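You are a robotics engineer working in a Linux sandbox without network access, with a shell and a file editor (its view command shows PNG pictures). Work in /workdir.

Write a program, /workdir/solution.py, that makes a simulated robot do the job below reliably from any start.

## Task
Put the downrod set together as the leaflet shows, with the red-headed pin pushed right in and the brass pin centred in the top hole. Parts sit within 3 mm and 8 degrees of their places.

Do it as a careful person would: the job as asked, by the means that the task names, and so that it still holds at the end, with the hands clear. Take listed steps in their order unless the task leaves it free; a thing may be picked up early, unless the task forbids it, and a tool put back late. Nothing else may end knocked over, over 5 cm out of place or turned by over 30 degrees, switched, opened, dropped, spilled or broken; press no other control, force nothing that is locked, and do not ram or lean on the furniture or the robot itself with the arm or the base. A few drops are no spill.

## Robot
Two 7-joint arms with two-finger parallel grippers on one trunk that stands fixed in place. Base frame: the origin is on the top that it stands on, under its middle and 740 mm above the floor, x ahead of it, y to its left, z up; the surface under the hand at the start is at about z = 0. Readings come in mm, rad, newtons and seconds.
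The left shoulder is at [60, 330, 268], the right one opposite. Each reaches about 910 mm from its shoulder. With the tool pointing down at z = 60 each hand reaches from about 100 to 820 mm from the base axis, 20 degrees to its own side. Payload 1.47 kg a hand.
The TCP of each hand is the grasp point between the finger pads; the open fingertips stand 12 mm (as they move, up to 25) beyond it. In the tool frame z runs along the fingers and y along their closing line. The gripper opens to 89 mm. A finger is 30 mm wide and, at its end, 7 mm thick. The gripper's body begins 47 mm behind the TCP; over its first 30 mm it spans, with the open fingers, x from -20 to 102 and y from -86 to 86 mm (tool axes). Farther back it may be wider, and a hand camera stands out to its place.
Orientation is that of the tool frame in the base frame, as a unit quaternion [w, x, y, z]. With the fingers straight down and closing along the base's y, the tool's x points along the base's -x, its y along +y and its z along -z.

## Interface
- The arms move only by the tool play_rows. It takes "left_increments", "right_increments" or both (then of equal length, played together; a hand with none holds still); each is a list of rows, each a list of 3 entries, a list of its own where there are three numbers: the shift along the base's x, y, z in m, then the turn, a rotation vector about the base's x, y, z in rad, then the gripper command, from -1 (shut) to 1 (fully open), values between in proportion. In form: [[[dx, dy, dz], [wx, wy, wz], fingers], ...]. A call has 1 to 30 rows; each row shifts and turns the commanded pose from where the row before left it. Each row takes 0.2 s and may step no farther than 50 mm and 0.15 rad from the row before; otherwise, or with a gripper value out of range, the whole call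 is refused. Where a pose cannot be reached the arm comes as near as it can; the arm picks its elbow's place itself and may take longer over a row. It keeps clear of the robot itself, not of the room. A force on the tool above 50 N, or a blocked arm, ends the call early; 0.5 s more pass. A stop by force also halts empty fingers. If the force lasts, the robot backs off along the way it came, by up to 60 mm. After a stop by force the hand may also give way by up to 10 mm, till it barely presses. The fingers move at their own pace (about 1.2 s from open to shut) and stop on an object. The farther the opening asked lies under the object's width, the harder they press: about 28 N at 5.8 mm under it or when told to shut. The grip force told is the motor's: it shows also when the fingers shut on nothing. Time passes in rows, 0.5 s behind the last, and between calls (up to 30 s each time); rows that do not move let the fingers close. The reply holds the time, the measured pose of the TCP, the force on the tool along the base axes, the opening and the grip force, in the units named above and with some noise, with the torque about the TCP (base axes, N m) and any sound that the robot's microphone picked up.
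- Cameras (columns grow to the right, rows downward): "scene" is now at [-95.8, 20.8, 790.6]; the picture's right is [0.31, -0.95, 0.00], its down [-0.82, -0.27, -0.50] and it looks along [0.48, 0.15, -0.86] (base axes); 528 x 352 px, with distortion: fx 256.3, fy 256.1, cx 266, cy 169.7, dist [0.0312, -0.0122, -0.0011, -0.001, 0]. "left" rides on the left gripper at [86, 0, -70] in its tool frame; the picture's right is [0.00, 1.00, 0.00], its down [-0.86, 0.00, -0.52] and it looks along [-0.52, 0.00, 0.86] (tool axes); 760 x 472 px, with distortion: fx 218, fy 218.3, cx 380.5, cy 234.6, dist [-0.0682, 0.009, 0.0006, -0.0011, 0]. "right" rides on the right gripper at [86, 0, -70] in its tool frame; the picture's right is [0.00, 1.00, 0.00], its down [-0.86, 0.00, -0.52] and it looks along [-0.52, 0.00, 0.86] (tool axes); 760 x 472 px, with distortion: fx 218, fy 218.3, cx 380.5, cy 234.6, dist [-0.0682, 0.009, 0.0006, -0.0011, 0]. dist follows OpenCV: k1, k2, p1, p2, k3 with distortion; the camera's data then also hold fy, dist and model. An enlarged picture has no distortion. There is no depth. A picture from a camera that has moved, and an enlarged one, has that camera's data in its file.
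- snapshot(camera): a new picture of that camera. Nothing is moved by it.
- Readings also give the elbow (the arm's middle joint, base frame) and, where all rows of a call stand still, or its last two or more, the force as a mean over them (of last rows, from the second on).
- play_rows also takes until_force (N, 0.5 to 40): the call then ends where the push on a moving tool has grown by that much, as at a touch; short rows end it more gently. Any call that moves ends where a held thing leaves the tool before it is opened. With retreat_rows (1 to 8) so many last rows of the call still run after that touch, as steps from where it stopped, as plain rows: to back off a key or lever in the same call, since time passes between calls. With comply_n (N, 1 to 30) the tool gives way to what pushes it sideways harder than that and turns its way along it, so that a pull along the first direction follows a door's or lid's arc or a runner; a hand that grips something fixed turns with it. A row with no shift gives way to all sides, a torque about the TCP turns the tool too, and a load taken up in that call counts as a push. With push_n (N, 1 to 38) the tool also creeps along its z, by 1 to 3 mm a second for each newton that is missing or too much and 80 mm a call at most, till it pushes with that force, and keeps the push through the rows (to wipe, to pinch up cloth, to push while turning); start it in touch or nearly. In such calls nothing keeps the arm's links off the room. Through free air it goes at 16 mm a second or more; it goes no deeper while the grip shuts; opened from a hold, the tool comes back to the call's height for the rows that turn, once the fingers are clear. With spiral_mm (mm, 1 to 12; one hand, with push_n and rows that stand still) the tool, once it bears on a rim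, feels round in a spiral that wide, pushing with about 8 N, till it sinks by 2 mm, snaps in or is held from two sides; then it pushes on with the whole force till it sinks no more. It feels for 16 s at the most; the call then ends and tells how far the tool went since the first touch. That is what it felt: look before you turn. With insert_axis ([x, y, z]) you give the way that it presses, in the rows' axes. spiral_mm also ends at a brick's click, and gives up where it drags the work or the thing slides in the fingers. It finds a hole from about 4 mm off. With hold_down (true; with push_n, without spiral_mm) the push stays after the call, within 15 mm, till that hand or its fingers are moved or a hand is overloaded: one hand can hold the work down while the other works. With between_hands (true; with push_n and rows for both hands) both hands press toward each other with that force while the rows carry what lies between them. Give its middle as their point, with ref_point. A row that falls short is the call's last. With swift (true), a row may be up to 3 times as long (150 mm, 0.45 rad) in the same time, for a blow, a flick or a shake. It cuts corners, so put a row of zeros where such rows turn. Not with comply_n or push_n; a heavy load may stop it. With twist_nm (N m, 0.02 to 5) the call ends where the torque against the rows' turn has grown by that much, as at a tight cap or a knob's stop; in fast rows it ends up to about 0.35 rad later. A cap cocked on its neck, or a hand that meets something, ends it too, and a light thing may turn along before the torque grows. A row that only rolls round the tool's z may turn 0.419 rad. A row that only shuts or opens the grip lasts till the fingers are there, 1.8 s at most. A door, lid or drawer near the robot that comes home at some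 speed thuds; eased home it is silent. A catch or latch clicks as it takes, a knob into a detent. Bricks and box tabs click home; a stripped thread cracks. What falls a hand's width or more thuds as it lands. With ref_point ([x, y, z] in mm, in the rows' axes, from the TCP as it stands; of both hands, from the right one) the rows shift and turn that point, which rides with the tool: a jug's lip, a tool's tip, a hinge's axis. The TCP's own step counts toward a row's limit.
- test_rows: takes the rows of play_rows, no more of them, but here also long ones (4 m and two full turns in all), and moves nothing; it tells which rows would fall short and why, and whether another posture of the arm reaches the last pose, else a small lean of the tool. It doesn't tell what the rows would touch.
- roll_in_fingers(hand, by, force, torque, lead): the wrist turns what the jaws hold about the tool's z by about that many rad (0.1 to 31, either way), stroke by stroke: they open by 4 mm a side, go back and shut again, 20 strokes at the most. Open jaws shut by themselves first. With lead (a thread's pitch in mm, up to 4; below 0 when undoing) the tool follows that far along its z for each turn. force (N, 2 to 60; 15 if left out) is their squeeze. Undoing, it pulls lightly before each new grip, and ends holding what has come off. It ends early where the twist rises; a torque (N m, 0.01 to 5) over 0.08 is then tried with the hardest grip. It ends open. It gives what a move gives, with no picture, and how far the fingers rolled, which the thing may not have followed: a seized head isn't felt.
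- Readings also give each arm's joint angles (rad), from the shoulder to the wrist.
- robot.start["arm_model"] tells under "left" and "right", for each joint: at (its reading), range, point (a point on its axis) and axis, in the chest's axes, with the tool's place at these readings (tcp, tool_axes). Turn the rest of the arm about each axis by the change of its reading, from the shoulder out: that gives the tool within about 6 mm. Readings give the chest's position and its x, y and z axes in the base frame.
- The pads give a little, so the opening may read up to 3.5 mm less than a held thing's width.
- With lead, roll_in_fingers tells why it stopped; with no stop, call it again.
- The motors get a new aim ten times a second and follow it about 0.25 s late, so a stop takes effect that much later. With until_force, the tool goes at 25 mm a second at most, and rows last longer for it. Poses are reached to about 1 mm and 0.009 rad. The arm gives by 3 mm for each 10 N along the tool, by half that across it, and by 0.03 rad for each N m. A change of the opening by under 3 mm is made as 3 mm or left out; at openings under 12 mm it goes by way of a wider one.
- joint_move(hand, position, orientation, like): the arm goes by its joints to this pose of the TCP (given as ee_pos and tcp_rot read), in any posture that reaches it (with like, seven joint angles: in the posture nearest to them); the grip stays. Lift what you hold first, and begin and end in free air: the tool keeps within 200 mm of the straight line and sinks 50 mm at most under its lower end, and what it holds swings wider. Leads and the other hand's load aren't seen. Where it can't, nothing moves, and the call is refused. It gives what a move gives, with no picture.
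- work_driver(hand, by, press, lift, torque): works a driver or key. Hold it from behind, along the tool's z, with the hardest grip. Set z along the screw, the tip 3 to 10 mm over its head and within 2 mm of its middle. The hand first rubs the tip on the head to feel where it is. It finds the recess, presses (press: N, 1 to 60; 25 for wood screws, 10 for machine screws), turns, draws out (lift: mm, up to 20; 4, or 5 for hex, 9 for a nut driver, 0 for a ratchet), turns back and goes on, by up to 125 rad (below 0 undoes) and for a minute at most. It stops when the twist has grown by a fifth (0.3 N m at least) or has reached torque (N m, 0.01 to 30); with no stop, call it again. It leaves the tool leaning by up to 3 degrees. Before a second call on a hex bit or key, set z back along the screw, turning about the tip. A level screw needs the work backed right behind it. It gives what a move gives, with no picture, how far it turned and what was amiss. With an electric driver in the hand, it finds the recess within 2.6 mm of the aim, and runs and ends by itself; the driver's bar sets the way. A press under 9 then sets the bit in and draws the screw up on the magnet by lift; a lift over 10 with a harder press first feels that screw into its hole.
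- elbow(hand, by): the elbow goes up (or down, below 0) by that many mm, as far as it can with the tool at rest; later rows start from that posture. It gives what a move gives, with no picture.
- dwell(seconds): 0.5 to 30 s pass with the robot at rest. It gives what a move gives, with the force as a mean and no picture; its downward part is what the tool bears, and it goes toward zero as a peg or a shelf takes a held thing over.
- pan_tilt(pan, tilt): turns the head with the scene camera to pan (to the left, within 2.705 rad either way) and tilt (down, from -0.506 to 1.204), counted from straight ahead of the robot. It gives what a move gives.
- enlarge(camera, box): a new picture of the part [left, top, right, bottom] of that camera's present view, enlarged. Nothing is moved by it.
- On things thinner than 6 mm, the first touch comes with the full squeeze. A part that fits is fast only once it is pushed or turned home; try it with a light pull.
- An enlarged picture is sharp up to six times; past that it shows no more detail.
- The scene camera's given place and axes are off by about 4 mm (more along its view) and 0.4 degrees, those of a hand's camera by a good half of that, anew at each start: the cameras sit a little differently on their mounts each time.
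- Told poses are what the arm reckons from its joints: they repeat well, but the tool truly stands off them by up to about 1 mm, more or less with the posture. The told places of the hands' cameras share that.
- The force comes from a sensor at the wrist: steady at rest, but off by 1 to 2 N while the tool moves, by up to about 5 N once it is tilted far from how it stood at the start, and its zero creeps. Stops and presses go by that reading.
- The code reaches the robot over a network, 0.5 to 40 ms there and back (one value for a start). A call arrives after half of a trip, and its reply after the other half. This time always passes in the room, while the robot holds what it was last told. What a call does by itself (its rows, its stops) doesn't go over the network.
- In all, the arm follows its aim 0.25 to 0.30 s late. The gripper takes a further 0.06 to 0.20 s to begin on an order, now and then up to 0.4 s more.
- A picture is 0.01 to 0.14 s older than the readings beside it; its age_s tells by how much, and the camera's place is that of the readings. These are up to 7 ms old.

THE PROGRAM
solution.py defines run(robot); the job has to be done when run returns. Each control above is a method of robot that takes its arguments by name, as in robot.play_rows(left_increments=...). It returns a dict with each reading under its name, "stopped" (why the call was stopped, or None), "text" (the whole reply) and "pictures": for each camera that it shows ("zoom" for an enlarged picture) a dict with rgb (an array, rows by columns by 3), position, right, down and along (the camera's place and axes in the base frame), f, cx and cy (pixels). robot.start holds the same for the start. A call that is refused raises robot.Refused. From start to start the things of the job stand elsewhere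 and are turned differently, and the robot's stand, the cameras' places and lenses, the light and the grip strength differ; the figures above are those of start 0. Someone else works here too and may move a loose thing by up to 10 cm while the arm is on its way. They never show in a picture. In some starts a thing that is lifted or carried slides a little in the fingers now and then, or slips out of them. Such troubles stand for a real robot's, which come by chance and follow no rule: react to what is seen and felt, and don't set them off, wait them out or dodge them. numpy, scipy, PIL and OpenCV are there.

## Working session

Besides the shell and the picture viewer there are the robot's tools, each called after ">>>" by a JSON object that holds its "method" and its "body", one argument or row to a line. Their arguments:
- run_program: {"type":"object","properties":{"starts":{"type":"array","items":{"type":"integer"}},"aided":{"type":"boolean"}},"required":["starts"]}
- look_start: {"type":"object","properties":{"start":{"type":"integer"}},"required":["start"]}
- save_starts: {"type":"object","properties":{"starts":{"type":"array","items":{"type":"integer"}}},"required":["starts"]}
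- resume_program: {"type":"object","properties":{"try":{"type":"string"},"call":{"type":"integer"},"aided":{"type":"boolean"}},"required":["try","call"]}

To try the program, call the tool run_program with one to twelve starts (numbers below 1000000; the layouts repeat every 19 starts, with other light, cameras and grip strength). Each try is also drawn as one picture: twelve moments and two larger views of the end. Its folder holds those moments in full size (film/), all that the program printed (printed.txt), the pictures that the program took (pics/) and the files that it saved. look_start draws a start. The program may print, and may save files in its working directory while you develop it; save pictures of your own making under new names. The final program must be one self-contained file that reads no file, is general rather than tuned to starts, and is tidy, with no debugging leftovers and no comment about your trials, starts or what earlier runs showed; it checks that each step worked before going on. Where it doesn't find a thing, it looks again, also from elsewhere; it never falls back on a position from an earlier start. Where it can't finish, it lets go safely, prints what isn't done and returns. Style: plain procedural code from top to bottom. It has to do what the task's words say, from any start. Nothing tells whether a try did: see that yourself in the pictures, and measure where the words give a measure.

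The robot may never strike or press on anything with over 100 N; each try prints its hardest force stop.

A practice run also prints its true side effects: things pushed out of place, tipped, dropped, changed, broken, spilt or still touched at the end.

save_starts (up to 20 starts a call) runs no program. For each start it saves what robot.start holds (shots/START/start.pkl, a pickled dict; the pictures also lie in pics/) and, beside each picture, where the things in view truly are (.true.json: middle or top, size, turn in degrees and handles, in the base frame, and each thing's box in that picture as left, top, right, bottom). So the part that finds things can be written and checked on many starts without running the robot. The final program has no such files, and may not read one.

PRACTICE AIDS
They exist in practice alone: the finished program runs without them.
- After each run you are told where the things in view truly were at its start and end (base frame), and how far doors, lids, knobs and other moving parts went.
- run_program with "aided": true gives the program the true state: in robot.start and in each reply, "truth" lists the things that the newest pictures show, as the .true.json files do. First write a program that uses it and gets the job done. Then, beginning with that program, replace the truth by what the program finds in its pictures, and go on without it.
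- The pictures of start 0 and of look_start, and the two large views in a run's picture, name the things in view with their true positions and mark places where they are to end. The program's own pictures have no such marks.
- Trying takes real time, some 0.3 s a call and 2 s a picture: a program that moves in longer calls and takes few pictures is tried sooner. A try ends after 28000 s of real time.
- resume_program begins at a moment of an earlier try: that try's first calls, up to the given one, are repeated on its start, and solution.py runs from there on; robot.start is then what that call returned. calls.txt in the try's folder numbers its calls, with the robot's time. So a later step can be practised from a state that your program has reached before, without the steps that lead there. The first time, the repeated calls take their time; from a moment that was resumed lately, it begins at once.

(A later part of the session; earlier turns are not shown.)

>>> {"method": "run_program", "body": {
  "starts": [300,301,302,303,304,305,306,307,308,309,310,311]
}}

```text
start 300: the program ran to its end; ended at 636 s after 416 calls; force stops 0; side effects: none; picture: runs/040_start300/film.png
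truly, at the start (base frame, mm): motor coupling middle [367.0, 138.0, 18.0], turned -14.0 degrees; short downrod middle [320.0, 405.0, 73.0], turned -60.0 degrees; red-headed pin middle [203.0, -74.0, 5.0], turned -59.0 degrees; coupling cover middle [190.0, 186.0, 23.0], turned -55.0 degrees; trim ring middle [86.0, 153.0, 6.0], turned -11.0 degrees; ceiling cup middle [93.0, -118.0, 23.0], turned 94.0 degrees; hanger ball middle [383.0, -8.0, 15.0], turned 18.0 degrees; brass pin middle [274.0, 128.0, 3.0], turned -62.0 degrees; downrod leaflet middle [579.0, 168.0, 133.0], turned -92.0 degrees
truly, at the end (base frame, mm): motor coupling middle [310.0, -141.0, 18.0], turned -60.0 degrees; short downrod middle [310.0, -142.0, 78.0], turned -61.0 degrees; coupling cover middle [310.0, -141.0, 29.0], turned -74.0 degrees; trim ring middle [310.0, -142.0, 58.0], turned 19.0 degrees; ceiling cup middle [311.0, -141.0, 86.0], turned 110.0 degrees; hanger ball middle [310.0, -142.0, 81.0], turned 3.0 degrees; brass pin middle [310.0, -142.0, 133.0], turned -61.0 degrees
The downrod set is together.

start 301: the program ran to its end; ended at 477 s after 323 calls; force stops 0; side effects: none; picture: runs/040_start301/film.png
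truly, at the start (base frame, mm): motor coupling middle [382.0, 180.0, 18.0], turned 32.0 degrees; short downrod middle [320.0, 405.0, 73.0], turned -60.0 degrees; red-headed pin middle [208.0, 95.0, 5.0], turned 8.0 degrees; coupling cover middle [170.0, 389.0, 23.0], turned 109.0 degrees; trim ring middle [76.0, 192.0, 6.0], turned 88.0 degrees; ceiling cup middle [332.0, -98.0, 23.0], turned -153.0 degrees; hanger ball middle [142.0, -26.0, 15.0], turned -99.0 degrees; brass pin middle [216.0, 203.0, 3.0], turned 76.0 degrees; downrod leaflet middle [585.0, 65.0, 133.0], turned -94.0 degrees
truly, at the end (base frame, mm): motor coupling middle [350.0, 129.0, 18.0], turned 75.0 degrees; short downrod middle [350.0, 129.0, 78.0], turned -106.0 degrees; red-headed pin middle [351.0, 134.0, 22.0], turned 75.0 degrees; coupling cover middle [350.0, 129.0, 29.0], turned 65.0 degrees; trim ring middle [350.0, 129.0, 58.0], turned 147.0 degrees; ceiling cup middle [350.0, 128.0, 86.0], turned -78.0 degrees; hanger ball middle [350.0, 128.0, 81.0], turned -53.0 degrees; brass pin middle [350.0, 128.0, 133.0], turned -107.0 degrees
The downrod set is together.

start 302: the program ran to its end; ended at 502 s after 344 calls; force stops 0; side effects: none; picture: runs/040_start302/film.png
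truly, at the start (base frame, mm): motor coupling middle [191.0, 104.0, 18.0], turned 108.0 degrees; short downrod middle [370.0, 355.0, 73.0], turned -60.0 degrees; red-headed pin middle [172.0, -18.0, 5.0], turned 27.0 degrees; coupling cover middle [217.0, 219.0, 23.0], turned 30.0 degrees; trim ring middle [345.0, 209.0, 6.0], turned -10.0 degrees; ceiling cup middle [219.0, -118.0, 23.0], turned 66.0 degrees; hanger ball middle [424.0, 114.0, 15.0], turned -2.0 degrees; brass pin middle [333.0, 136.0, 3.0], turned -95.0 degrees; downrod leaflet middle [593.0, 36.0, 133.0], turned -98.0 degrees
truly, at the end (base frame, mm): motor coupling middle [201.0, 79.0, 18.0], turned 28.0 degrees; short downrod middle [201.0, 79.0, 78.0], turned -153.0 degrees; coupling cover middle [201.0, 79.0, 29.0], turned -29.0 degrees; trim ring middle [200.0, 79.0, 58.0], turned -74.0 degrees; ceiling cup middle [201.0, 79.0, 86.0], turned 21.0 degrees; hanger ball middle [200.0, 78.0, 81.0], turned -92.0 degrees; brass pin middle [201.0, 79.0, 133.0], turned -154.0 degrees
The downrod set is together.

start 303: the program ran to its end; ended at 560 s after 373 calls; force stops 0; side effects: none; picture: runs/040_start303/film.png
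truly, at the start (base frame, mm): motor coupling middle [323.0, -20.0, 18.0], turned 124.0 degrees; short downrod middle [370.0, 255.0, 73.0], turned -60.0 degrees; red-headed pin middle [158.0, -212.0, 5.0], turned 130.0 degrees; coupling cover middle [145.0, 72.0, 23.0], turned 5.0 degrees; trim ring middle [416.0, 322.0, 6.0], turned -20.0 degrees; ceiling cup middle [370.0, -281.0, 23.0], turned 81.0 degrees; hanger ball middle [252.0, 73.0, 15.0], turned 74.0 degrees; brass pin middle [332.0, -117.0, 6.0], turned -94.0 degrees; downrod leaflet middle [608.0, 120.0, 133.0], turned -98.0 degrees
truly, at the end (base frame, mm): motor coupling middle [383.0, 135.0, 18.0], turned 60.0 degrees; short downrod middle [383.0, 135.0, 78.0], turned -121.0 degrees; coupling cover middle [383.0, 134.0, 29.0], turned 46.0 degrees; trim ring middle [383.0, 135.0, 58.0], turned -78.0 degrees; ceiling cup middle [383.0, 134.0, 86.0], turned -160.0 degrees; hanger ball middle [383.0, 135.0, 81.0], turned 104.0 degrees; brass pin middle [383.0, 135.0, 133.0], turned -121.0 degrees
coupling: the coupling was not where it was expected
The downrod set is together.

start 304: the program ran to its end; ended at 520 s after 349 calls; force stops 0; side effects: none; picture: runs/040_start304/film.png
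truly, at the start (base frame, mm): motor coupling middle [408.0, 221.0, 18.0], turned -171.0 degrees; short downrod middle [370.0, 405.0, 73.0], turned -60.0 degrees; red-headed pin middle [428.0, 70.0, 5.0], turned -121.0 degrees; coupling cover middle [204.0, 430.0, 23.0], turned 135.0 degrees; trim ring middle [300.0, 315.0, 6.0], turned 62.0 degrees; ceiling cup middle [410.0, -83.0, 23.0], turned -43.0 degrees; hanger ball middle [190.0, 142.0, 15.0], turned -90.0 degrees; brass pin middle [302.0, 54.0, 6.0], turned -131.0 degrees; downrod leaflet middle [613.0, 196.0, 133.0], turned -93.0 degrees
truly, at the end (base frame, mm): motor coupling middle [240.0, -161.0, 18.0], turned 121.0 degrees; short downrod middle [240.0, -161.0, 78.0], turned -59.0 degrees; red-headed pin middle [237.0, -156.0, 22.0], turned 121.0 degrees; coupling cover middle [240.0, -161.0, 29.0], turned 15.0 degrees; trim ring middle [240.0, -161.0, 58.0], turned 1.0 degrees; ceiling cup middle [240.0, -162.0, 86.0], turned -89.0 degrees; hanger ball middle [240.0, -161.0, 81.0], turned -90.0 degrees; brass pin middle [239.0, -161.0, 133.0], turned -59.0 degrees
The downrod set is together.

start 305: the program ran to its end; ended at 594 s after 402 calls; force stops 0; side effects: none; picture: runs/040_start305/film.png
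truly, at the start (base frame, mm): motor coupling middle [355.0, 108.0, 18.0], turned -136.0 degrees; short downrod middle [320.0, 505.0, 73.0], turned -60.0 degrees; red-headed pin middle [175.0, 247.0, 5.0], turned -154.0 degrees; coupling cover middle [381.0, 234.0, 23.0], turned 45.0 degrees; trim ring middle [244.0, 553.0, 6.0], turned 120.0 degrees; ceiling cup middle [204.0, 15.0, 23.0], turned 81.0 degrees; hanger ball middle [280.0, 339.0, 15.0], turned -45.0 degrees; brass pin middle [301.0, 245.0, 3.0], turned 98.0 degrees; downrod leaflet middle [571.0, 237.0, 133.0], turned -91.0 degrees
truly, at the end (base frame, mm): motor coupling middle [239.0, -162.0, 18.0], turned -75.0 degrees; short downrod middle [239.0, -163.0, 78.0], turned 105.0 degrees; coupling cover middle [239.0, -163.0, 29.0], turned 0.0 degrees; trim ring middle [239.0, -163.0, 58.0], turned 70.0 degrees; ceiling cup middle [240.0, -163.0, 86.0], turned 83.0 degrees; hanger ball middle [239.0, -163.0, 81.0], turned -120.0 degrees; brass pin middle [240.0, -163.0, 133.0], turned 106.0 degrees; downrod leaflet middle [571.0, 237.0, 133.0], turned -91.0 degrees
rod: the rod slipped out of the fingers
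The downrod set is together.

start 306: the program ran to its end; ended at 570 s after 386 calls; force stops 0; side effects: none; picture: runs/040_start306/film.png
truly, at the start (base frame, mm): motor coupling middle [119.0, 84.0, 18.0], turned 83.0 degrees; short downrod middle [370.0, 455.0, 73.0], turned -60.0 degrees; red-headed pin middle [322.0, 177.0, 5.0], turned 22.0 degrees; coupling cover middle [418.0, 196.0, 23.0], turned -84.0 degrees; trim ring middle [359.0, 362.0, 6.0], turned -142.0 degrees; ceiling cup middle [356.0, -32.0, 23.0], turned 43.0 degrees; hanger ball middle [246.0, 332.0, 15.0], turned -148.0 degrees; brass pin middle [263.0, 257.0, 3.0], turned 166.0 degrees; downrod leaflet middle [616.0, 171.0, 133.0], turned -88.0 degrees
truly, at the end (base frame, mm): motor coupling middle [264.0, -193.0, 18.0], turned 136.0 degrees; short downrod middle [264.0, -193.0, 78.0], turned -44.0 degrees; red-headed pin middle [260.0, -190.0, 22.0], turned 136.0 degrees; coupling cover middle [264.0, -193.0, 29.0], turned -134.0 degrees; trim ring middle [264.0, -193.0, 58.0], turned 107.0 degrees; ceiling cup middle [263.0, -193.0, 86.0], turned -62.0 degrees; hanger ball middle [263.0, -193.0, 81.0], turned 153.0 degrees; brass pin middle [263.0, -193.0, 133.0], turned 136.0 degrees
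coupling: the coupling was not where it was expected
The downrod set is together.

start 307: the program ran to its end; ended at 582 s after 394 calls; force stops 0; side effects: none; picture: runs/040_start307/film.png
truly, at the start (base frame, mm): motor coupling middle [227.0, 196.0, 18.0], turned 53.0 degrees; short downrod middle [370.0, 455.0, 73.0], turned -60.0 degrees; red-headed pin middle [106.0, 114.0, 5.0], turned -87.0 degrees; coupling cover middle [291.0, 329.0, 23.0], turned -115.0 degrees; trim ring middle [503.0, 412.0, 6.0], turned 3.0 degrees; ceiling cup middle [409.0, -92.0, 23.0], turned -4.0 degrees; hanger ball middle [418.0, 214.0, 15.0], turned -95.0 degrees; brass pin middle [440.0, 23.0, 3.0], turned 57.0 degrees; downrod leaflet middle [622.0, 146.0, 133.0], turned -91.0 degrees
truly, at the end (base frame, mm): motor coupling middle [210.0, -78.0, 18.0], turned 90.0 degrees; short downrod middle [210.0, -78.0, 78.0], turned -89.0 degrees; coupling cover middle [210.0, -78.0, 29.0], turned 157.0 degrees; trim ring middle [210.0, -78.0, 58.0], turned -16.0 degrees; ceiling cup middle [210.0, -78.0, 86.0], turned -49.0 degrees; hanger ball middle [210.0, -78.0, 81.0], turned -173.0 degrees; brass pin middle [210.0, -78.0, 133.0], turned 91.0 degrees
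coupling: the coupling slipped out of the fingers
rod: the rod slipped out of the fingers
The downrod set is together.

start 308: the program ran to its end; ended at 525 s after 364 calls; force stops 0; side effects: none; picture: runs/040_start308/film.png
truly, at the start (base frame, mm): motor coupling middle [257.0, 101.0, 18.0], turned -157.0 degrees; short downrod middle [320.0, 405.0, 73.0], turned -60.0 degrees; red-headed pin middle [247.0, -65.0, 5.0], turned -6.0 degrees; coupling cover middle [315.0, 220.0, 23.0], turned 87.0 degrees; trim ring middle [139.0, 194.0, 6.0], turned -4.0 degrees; ceiling cup middle [288.0, -121.0, 23.0], turned 177.0 degrees; hanger ball middle [354.0, 22.0, 15.0], turned -84.0 degrees; brass pin middle [306.0, -12.0, 3.0], turned 54.0 degrees; downrod leaflet middle [553.0, 253.0, 133.0], turned -83.0 degrees
truly, at the end (base frame, mm): motor coupling middle [182.0, 116.0, 18.0], turned -150.0 degrees; short downrod middle [182.0, 116.0, 78.0], turned -149.0 degrees; coupling cover middle [182.0, 116.0, 29.0], turned -34.0 degrees; trim ring middle [182.0, 117.0, 58.0], turned -33.0 degrees; ceiling cup middle [182.0, 115.0, 86.0], turned 72.0 degrees; hanger ball middle [182.0, 116.0, 81.0], turned 126.0 degrees; brass pin middle [182.0, 117.0, 133.0], turned 31.0 degrees; downrod leaflet middle [553.0, 253.0, 133.0], turned -83.0 degrees
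The downrod set is together.

start 309: the program ran to its end; ended at 422 s after 282 calls; force stops 0; side effects: none; picture: runs/040_start309/film.png
truly, at the start (base frame, mm): motor coupling middle [230.0, 341.0, 18.0], turned 80.0 degrees; short downrod middle [370.0, 355.0, 73.0], turned -60.0 degrees; red-headed pin middle [233.0, -134.0, 5.0], turned -26.0 degrees; coupling cover middle [136.0, 130.0, 23.0], turned 108.0 degrees; trim ring middle [173.0, 16.0, 6.0], turned 174.0 degrees; ceiling cup middle [343.0, -154.0, 23.0], turned -1.0 degrees; hanger ball middle [351.0, 176.0, 15.0], turned 52.0 degrees; brass pin middle [271.0, -46.0, 6.0], turned -100.0 degrees; downrod leaflet middle [597.0, 38.0, 133.0], turned -84.0 degrees
truly, at the end (base frame, mm): motor coupling middle [244.0, 173.0, 18.0], turned 73.0 degrees; short downrod middle [245.0, 173.0, 78.0], turned -107.0 degrees; coupling cover middle [244.0, 173.0, 29.0], turned 101.0 degrees; trim ring middle [244.0, 173.0, 58.0], turned 172.0 degrees; ceiling cup middle [194.0, -42.0, 23.0], turned 74.0 degrees; hanger ball middle [351.0, 176.0, 15.0], turned 52.0 degrees; brass pin middle [271.0, -46.0, 6.0], turned -100.0 degrees
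trim ring: the trim ring slipped out of the fingers
ceiling cup: the ceiling cup slipped out of the fingers
ceiling cup: the ceiling cup lies so that the fingers cannot take it
ceiling cup: the ceiling cup lies so that the fingers cannot take it
ceiling cup: the ceiling cup lies so that the fingers cannot take it
ceiling cup: the ceiling cup lies so that the fingers cannot take it
ceiling cup: the ceiling cup lies so that the fingers cannot take it
ceiling cup: the ceiling cup lies so that the fingers cannot take it
ceiling cup: the ceiling cup lies so that the fingers cannot take it
ceiling cup: the ceiling cup lies so that the fingers cannot take it
Not done: ceiling cup, hanger ball, brass pin

start 310: the program ran to its end; ended at 567 s after 398 calls; force stops 0; side effects: none; picture: runs/040_start310/film.png
truly, at the start (base frame, mm): motor coupling middle [439.0, -144.0, 18.0], turned 145.0 degrees; short downrod middle [223.0, 18.0, 73.0], turned -15.0 degrees; red-headed pin middle [322.0, -409.0, 5.0], turned 17.0 degrees; coupling cover middle [184.0, -272.0, 23.0], turned -127.0 degrees; trim ring middle [320.0, -35.0, 6.0], turned -58.0 degrees; ceiling cup middle [525.0, -385.0, 23.0], turned 124.0 degrees; hanger ball middle [557.0, -522.0, 15.0], turned 147.0 degrees; brass pin middle [310.0, -244.0, 3.0], turned 155.0 degrees; downrod leaflet middle [491.0, 63.0, 133.0], turned -46.0 degrees
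truly, at the end (base frame, mm): motor coupling middle [229.0, -119.0, 18.0], turned 135.0 degrees; short downrod middle [229.0, -119.0, 78.0], turned -46.0 degrees; red-headed pin middle [232.0, -123.0, 22.0], turned -46.0 degrees; coupling cover middle [229.0, -119.0, 29.0], turned -49.0 degrees; trim ring middle [228.0, -119.0, 58.0], turned -19.0 degrees; ceiling cup middle [229.0, -118.0, 86.0], turned 79.0 degrees; hanger ball middle [228.0, -118.0, 81.0], turned -76.0 degrees; brass pin middle [228.0, -118.0, 133.0], turned -45.0 degrees; downrod leaflet middle [491.0, 63.0, 133.0], turned -46.0 degrees
The downrod set is together.

start 311: the program ran to its end; ended at 510 s after 360 calls; force stops 0; side effects: none; picture: runs/040_start311/film.png
truly, at the start (base frame, mm): motor coupling middle [212.0, 96.0, 18.0], turned -106.0 degrees; short downrod middle [370.0, 255.0, 73.0], turned -60.0 degrees; red-headed pin middle [260.0, -115.0, 8.0], turned 177.0 degrees; coupling cover middle [351.0, 104.0, 23.0], turned -83.0 degrees; trim ring middle [161.0, 262.0, 6.0], turned 128.0 degrees; ceiling cup middle [377.0, -161.0, 23.0], turned -60.0 degrees; hanger ball middle [174.0, -109.0, 15.0], turned 143.0 degrees; brass pin middle [389.0, 13.0, 3.0], turned -37.0 degrees; downrod leaflet middle [596.0, -3.0, 133.0], turned -94.0 degrees
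truly, at the end (base frame, mm): motor coupling middle [188.0, 80.0, 18.0], turned -90.0 degrees; short downrod middle [189.0, 80.0, 78.0], turned -90.0 degrees; red-headed pin middle [189.0, 86.0, 22.0], turned 90.0 degrees; coupling cover middle [189.0, 79.0, 29.0], turned -161.0 degrees; trim ring middle [188.0, 79.0, 58.0], turned 109.0 degrees; ceiling cup middle [189.0, 80.0, 86.0], turned 179.0 degrees; hanger ball middle [188.0, 80.0, 81.0], turned 101.0 degrees; brass pin middle [189.0, 78.0, 133.0], turned 90.0 degrees
brass pin: the brass pin slipped out of the fingers
The downrod set is together.
```

View /workdir/runs/040_start309/film.png

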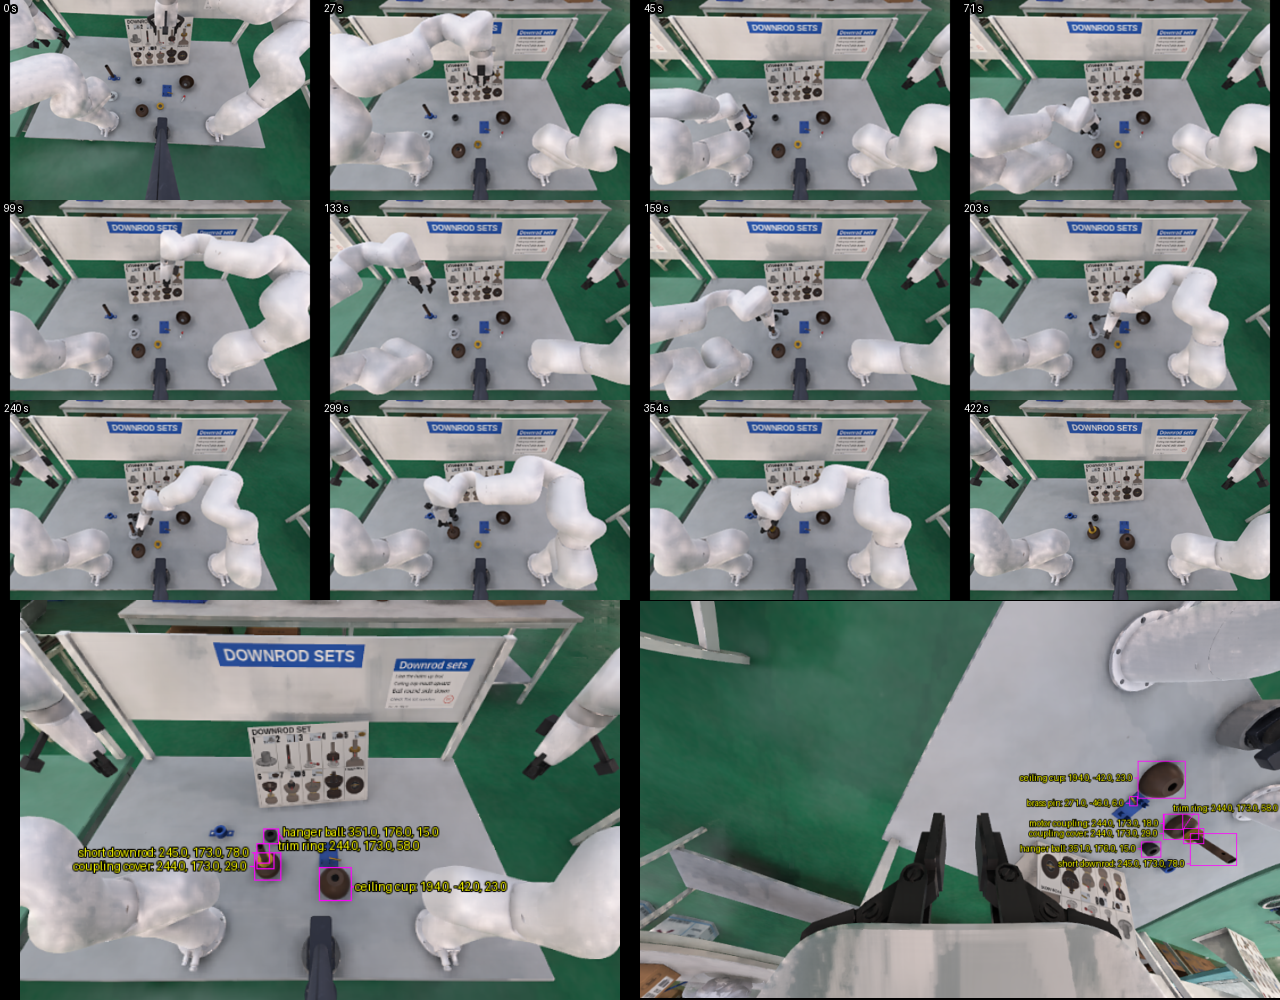

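```bash
cd /workdir; ls runs/040_start309 runs/040_start309/pics | head -150; tail -60 runs/040_start309/calls.txt | cut -c1-200
```

```text
runs/040_start309:
calls.txt
film
film.png
pics
printed.txt
solution.py

runs/040_start309/pics:
000_left.json
000_left.png
000_right.json
000_right.png
000_scene.json
000_scene.png
008_zoom.json
008_zoom.png
018_zoom.json
018_zoom.png
022_zoom.json
022_zoom.png
025_zoom.json
025_zoom.png
026_zoom.json
026_zoom.png
030_zoom.json
030_zoom.png
049_zoom.json
049_zoom.png
054_zoom.json
054_zoom.png
057_zoom.json
057_zoom.png
062_zoom.json
062_zoom.png
065_zoom.json
065_zoom.png
075_zoom.json
075_zoom.png
080_zoom.json
080_zoom.png
083_zoom.json
083_zoom.png
087_zoom.json
087_zoom.png
090_zoom.json
090_zoom.png
099_zoom.json
099_zoom.png
100_zoom.json
100_zoom.png
104_zoom.json
104_zoom.png
112_zoom.json
112_zoom.png
115_zoom.json
115_zoom.png
124_zoom.json
124_zoom.png
125_zoom.json
125_zoom.png
135_zoom.json
135_zoom.png
136_zoom.json
136_zoom.png
140_zoom.json
140_zoom.png
150_zoom.json
150_zoom.png
152_zoom.json
152_zoom.png
158_zoom.json
158_zoom.png
163_zoom.json
163_zoom.png
167_zoom.json
167_zoom.png
172_zoom.json
172_zoom.png
176_zoom.json
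176_zoom.png
180_zoom.json
180_zoom.png
185_zoom.json
185_zoom.png
189_zoom.json
189_zoom.png
193_zoom.json
193_zoom.png
198_zoom.json
198_zoom.png
203_zoom.json
203_zoom.png
204_zoom.json
204_zoom.png
208_zoom.json
208_zoom.png
209_zoom.json
209_zoom.png
212_zoom.json
212_zoom.png
219_zoom.json
219_zoom.png
220_zoom.json
220_zoom.png
230_zoom.json
230_zoom.png
232_zoom.json
232_zoom.png
235_zoom.json
235_zoom.png
236_zoom.json
236_zoom.png
239_zoom.json
239_zoom.png
249_zoom.json
249_zoom.png
252_zoom.json
252_zoom.png
253_zoom.json
253_zoom.png
256_zoom.json
256_zoom.png
264_zoom.json
264_zoom.png
265_zoom.json
265_zoom.png
275_zoom.json
275_zoom.png
276_zoom.json
276_zoom.png
279_zoom.json
279_zoom.png
280_zoom.json
280_zoom.png
283_zoom.json
283_zoom.png
293_zoom.json
293_zoom.png
296_zoom.json
296_zoom.png
299_zoom.json
299_zoom.png
302_zoom.json
302_zoom.png
306_zoom.json
306_zoom.png
309_zoom.json
309_zoom.png
312_zoom.json
223 330.1 s enlarge
224 335.1 s play_rows
225 338.0 s play_rows
226 340.0 s play_rows
227 341.5 s play_rows
228 341.7 s test_rows
229 343.9 s play_rows
230 343.9 s enlarge
231 344.1 s enlarge
232 346.0 s play_rows
233 347.8 s play_rows
234 350.5 s play_rows
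235 353.9 s play_rows
236 355.4 s play_rows
237 357.6 s play_rows
238 357.6 s test_rows
239 358.9 s play_rows
240 359.0 s enlarge
241 359.2 s enlarge
242 360.2 s test_rows
243 363.1 s play_rows
244 363.2 s enlarge
245 364.1 s enlarge
246 364.9 s test_rows
247 366.6 s play_rows
248 366.6 s enlarge
249 368.3 s play_rows
250 371.1 s play_rows
251 373.2 s play_rows
252 374.8 s play_rows
253 375.0 s test_rows
254 377.0 s play_rows
255 377.1 s test_rows
256 378.8 s play_rows
257 378.8 s enlarge
258 382.1 s test_rows
259 383.2 s play_rows
260 383.3 s enlarge
261 386.5 s test_rows
262 387.6 s play_rows
263 387.6 s enlarge
264 390.9 s test_rows
265 392.0 s play_rows
266 392.0 s enlarge
267 395.2 s test_rows
268 396.4 s play_rows
269 396.4 s enlarge
270 399.6 s test_rows
271 400.7 s play_rows
272 400.7 s enlarge
273 404.0 s test_rows
274 405.1 s play_rows
275 405.1 s enlarge
276 408.3 s test_rows
277 409.4 s play_rows
278 409.4 s enlarge
279 412.7 s test_rows
280 419.3 s play_rows
281 420.6 s play_rows
282 421.7 s elbow
```

```bash
cd /workdir && cp solution.py dev/final_040.py && rm -rf src_bak_040 && cp -r src src_bak_040 && cat src/a_head.py src/b_parts.py
```

```text
"""Puts the downrod set together: coupling, rod, red-headed pin, cover, ring, cup, ball, brass pin.

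Lengths are in mm and angles in rad. A pose is a pair (origin, axes) in the base frame. Every part
is a solid of revolution about its z; it is measured by fitting its outline to a hand's picture.
"""
import functools
import itertools

import cv2
import numpy as np
from scipy.optimize import least_squares
from scipy.spatial.transform import Rotation

UP = np.array([0.0, 0.0, 1.0])
LEVEL = np.eye(3)


class Setback(Exception):
    """A step did not work out; the text says what was seen or felt."""


# ---------------------------------------------------------------- geometry

def turn(vector):
    return Rotation.from_rotvec(vector).as_matrix()


def turn_between(old, new):
    return Rotation.from_matrix(new @ old.T).as_rotvec()


def unit(v):
    return v / np.maximum(np.linalg.norm(v, axis=-1, keepdims=True), 1e-9)


def wrap(angle):
    return (angle + np.pi) % (2 * np.pi) - np.pi


def heading(angle):
    return np.stack([np.cos(angle), np.sin(angle), 0.0 * angle], -1)


def bearing(v):
    return np.arctan2(v[1], v[0])


def flat(point):
    return np.array([point[0], point[1], 0.0])


def apart(a, b):
    return np.hypot(a[0] - b[0], a[1] - b[1])


def align(old, new):
    """The smallest turn that takes one direction to the other."""
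    axis = np.cross(old, new)
    return turn(unit(axis) * np.arctan2(np.linalg.norm(axis), old @ new))


def axes_along(direction):
    """Axes with z along the direction and y level."""
    z = unit(direction)
    y = unit(np.cross(UP, z))
    return np.column_stack([np.cross(y, z), y, z])


def compose(outer, inner):
    return outer[0] + outer[1] @ inner[0], outer[1] @ inner[1]


def relative(frame, pose):
    return frame[1].T @ (pose[0] - frame[0]), frame[1].T @ pose[1]


def shifted(pose, by):
    return pose[0] + by, pose[1]


def unlike(a, b):
    """How far two poses are from each other, a turn counting as it moves a point 60 mm out."""
    return np.linalg.norm(a[0] - b[0]) + 60 * np.linalg.norm(turn_between(a[1], b[1]))


def circle(radius, z, count):
    return radius * heading(np.arange(count) * 2 * np.pi / count) + z * UP


def block(*spans, gap):
    """A grid of points that fills the box with these (low, high) spans."""
    lines = [np.linspace(a, b, int(np.ceil(abs(b - a) / gap)) + 1) for a, b in spans]
    return np.stack(np.meshgrid(*lines, indexing="ij"), -1).reshape(-1, len(spans))


# ---------------------------------------------------------------- the things of the job

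def solid(profile, holes=()):
    """A solid of revolution from its (radius, z) profile; holes are the rims of its drillings.

    field tells the distance from it on a 0.2 mm grid of its section; skin is points all over it."""
    profile = np.array(profile, float)
    radius, height = profile.max(0)
    section = np.zeros((int(height * 5) + 300, int(radius * 5) + 150), np.uint8)
    cv2.fillPoly(section, [np.round((profile * 5 + [0, 150]) * 16).astype(np.int32)], 1, shift=4)
    outside, inside = [cv2.distanceTransform(image, cv2.DIST_L2, 5) for image in (1 - section, section)]
    rims = np.vstack([np.linspace(a, b, int(np.linalg.norm(b - a) / 12) + 1, endpoint=False)
                      for a, b in zip(profile, np.roll(profile, -1, 0))])
    return dict(profile=profile, radius=radius, height=height, holes=list(holes), field=(outside - inside) / 5,
                skin=np.vstack([circle(r, z, 8 + 4 * int(r / 12)) for r, z in rims]))


def gap_to(shape, points):
    """How far points in the solid's own frame are from it, true up to 30 mm; below 0 inside it."""
    rows, columns = shape["field"].shape
    r = np.minimum(np.round(np.hypot(points[..., 0], points[..., 1]) * 5).astype(int), columns - 1)
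    return shape["field"][np.clip(np.round(points[..., 2] * 5 + 150).astype(int), 0, rows - 1), r]


def skin_of(name, pose):
    return pose[0] + SHAPES[name]["skin"] @ pose[1].T


def middle_of(name, pose):
    return pose[0] + pose[1][:, 2] * SHAPES[name]["height"] / 2


def upright(pose):
    return pose[1][2, 2] > 0.98


def reversed_pose(name, pose):
    """The pose of the part in the same place with its ends swapped."""
    return pose[0] + SHAPES[name]["height"] * pose[1][:, 2], pose[1] @ turn([np.pi, 0, 0])


def cross_hole(wall, z, radius):
    y, dz, _ = circle(radius, 0, 20).T
    return [np.column_stack([side * np.sqrt(wall ** 2 - y ** 2), y, z + dz]) for side in (1, -1)]


SOCKET_FLOOR, SOCKET_RADIUS, SOCKET_HOLE, SOCKET_TOP = 5.0, 16.0, 22.0, 36.0
ROD_RADIUS, ROD_HOLE, ROD_LENGTH = 10.5, 128.0, 145.0
RED_SHAFT, RED_SLOPE = 36.0, 0.11

SHAPES = dict(
    coupling=solid([(10.8, 0), (36, 0), (36, 4.5), (18, 4.5), (16, 6.5), (16, 36), (11.8, 36), (10.8, 34.2)],
                   cross_hole(SOCKET_RADIUS, SOCKET_HOLE, 3.25)
                   + [circle(2.7, 4.5, 14) + 27 * heading(np.radians(a)) for a in (45, 135, 225, 315)]),
    rod=solid([(8.6, 0), (9.7, 0), (10.5, 0.8), (10.5, 144.2), (9.7, 145), (8.6, 145)],
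              cross_hole(ROD_RADIUS, 17, 3.2) + cross_hole(ROD_RADIUS, ROD_HOLE, 3.2)),
    red=solid([(0, 0), (1.2, 0), (3, 2.8), (3, 36), (6.5, 36), (6.5, 49), (5.7, 50), (0, 50)]),
    cover=solid([(38, 0), (40, 0), (40, 22), (37, 26), (28, 32), (16.7, 35), (16.7, 45.2), (15.9, 46),
                 (10.9, 46), (10.9, 32), (38, 22)]),
    ring=solid([(11.9, 0), (23.4, 0), (24, 0.6), (24, 10.4), (23.4, 11), (11.9, 11), (10.95, 9.9), (10.95, 1)]),
    cup=solid([(11.2, 0), (22, 0), (28, 4), (32, 8), (40, 18), (46.4, 29), (49.3, 39), (50, 46), (48.4, 46),
               (47.5, 39), (44.5, 29), (38.5, 18.5), (31, 9), (27, 5), (22, 2.5), (11.2, 1.6)]),
    ball=solid([(12, 0), (15.5, 0), (19, 5), (21.2, 11), (22.5, 17), (23, 23), (23, 29), (22, 30), (12, 30),
                (11, 29), (11, 1)]),
    brass=solid([(0, 0), (1.2, 0), (3, 2.8), (3, 39.2), (1.2, 42), (0, 42)]),
)
PINS = ("red", "brass")
TITLES = dict(coupling="coupling", rod="rod", red="red-headed pin", cover="cover", ring="trim ring",
              cup="ceiling cup", ball="hanger ball", brass="brass pin")

# How high each part's lower face lies on the finished set.
SEATS = dict(cover=6.0, ring=52.4, cup=63.4, ball=66.0)

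# A pin's hole: its height, the radius of its wall and how far past its middle the pin's tip belongs.
# The pin, in about this hold, starts lead before the wall and aim over the hole, with the hand at one of these rolls.
PIN_HOLES = dict(
    red=dict(height=SOCKET_HOLE, wall=SOCKET_RADIUS, home=RED_SHAFT - SOCKET_RADIUS, lead=20, aim=-1.0,
             hold=(np.array([54, 0, 20.5]), turn([0, -np.pi / 2, 0])), rolls=(0.6, -0.6, 0.8, -0.8)),
    brass=dict(height=SOCKET_FLOOR + ROD_HOLE, wall=ROD_RADIUS, home=SHAPES["brass"]["height"] / 2, lead=45, aim=0.4,
               hold=(np.array([49, 0, 22.5]), turn([0, -np.pi / 2, 0])), rolls=(0.0, 0.3, -0.3)),
)

# For a lying pin: how far along it the middle of its coloured part is, and its radius there.
PIN_BELLIES = dict(red=(43, 6.5), brass=(21, 3.0))

# For a standing part: its width between the pads and the height of the fingertips on it.
GRIPS = dict(coupling=(32, 16), rod=(21, 112), cover=(33.3, 36), ring=(48, 1.5), cup=(5.5, 36), ball=(45.6, 18))
CUP_WALL = 46.5

# For a part that has fallen over: its width where it is widest, and how far along its z that is.
WAISTS = dict(coupling=(72, 2.5), rod=(21, 110), cover=(80, 11), ring=(48, 5.5), ball=(45.6, 24))

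# The pin rest, a plate with five posts: x, y, half length, half width and height of each.
REST_BLOCKS = [(0, 0, 45, 32, 3.5), (-28, 22, 7, 2, 17), (-28, -2, 7, 2, 17), (-28, -17, 3, 4.5, 9.5),
               (28, 16, 7, 2, 17), (28, -16, 7, 2, 17)]


def wire_frame(blocks):
    """A thing known by the edges of its upright blocks, all but the first standing on the first."""
    lines, floor = [], blocks[0][4]
    for x, y, length, width, height in blocks:
        corners = [np.array([x + i * length, y + j * width, floor]) for i, j in ((1, 1), (1, -1), (-1, -1), (-1, 1))]
        lines += zip(corners, np.roll(corners, 1, 0))
        lines += [(corner, flat(corner) + height * UP) for corner in corners if height > floor]
    points = [np.linspace(a, b, int(np.linalg.norm(b - a) / 2) + 2)[1:-1] for a, b in lines]
    tangents = [np.tile(unit(b - a), (len(line), 1)) for (a, b), line in zip(lines, points)]
    return dict(wires=(np.vstack(points), np.vstack(tangents)))


SHAPES["rest"] = wire_frame(REST_BLOCKS)

# What tells a standing part from above: level circles (radius, z) that are rims, and those of its colour.
SIGNS = dict(
    coupling=dict(rims=[(36, 4), (16, 36), (11, 36)], colour="pale", faces=[(22, 4), (32, 4)]),
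    rod=dict(rims=[(10.5, 145)], colour="dark", faces=[(7, 50), (7, 80), (7, 110), (7, 140)]),
    cover=dict(rims=[(40, 2), (40, 22), (16.7, 46), (11, 46)], colour="dark", faces=[(24, 33), (34, 24)]),
    ring=dict(rims=[(24, 11), (11, 11)], colour="gold", faces=[(17.5, 11)]),
    cup=dict(rims=[(50, 46), (11.2, 1)], colour="dark", faces=[(44, 46), (30, 30)]),
    ball=dict(rims=[(23, 30), (11, 30)], colour="dark", faces=[(17, 30)]),
)

USUAL_SCORE = dict(coupling=0.58, rod=0.75, red=0.58, cover=0.7, ring=0.8, cup=0.76, ball=0.82, brass=0.74)

# The leaflet is a sloping board; this is how dark its print is, coarsely.
LEAFLET_WIDTH, LEAFLET_FACE, LEAFLET_DEPTH, LEAFLET_SLOPE = 420.0, 300.0, 193.0, np.radians(62)
LEAFLET_PRINT = (
    ".+++++++++.+++..............",
    ".....++....++....+..+++...+.",
    "....+++....+....++..+#+..++.",
    "........#....+.....+....#+..",
    "..+#....#....#.....#...+##..",
    ".+##++..#....#....###...#+..",
    ".+++++..#....#+...###..+##+.",
    "........++..++++..+++.+####.",
    "++..##+..+##+.+++..+..+++++.",
    "...+.....+++..+..+###+......",
    ".+###..+##..+##+.#####+####.",
    "..##+.+###+.####.+###+#####+",
    "..+#...+##...##+.+###++####.",
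    "..##+..###..+##+.####+.+##..",
    "..+++..+++..+++++.+++....+++",
)
```

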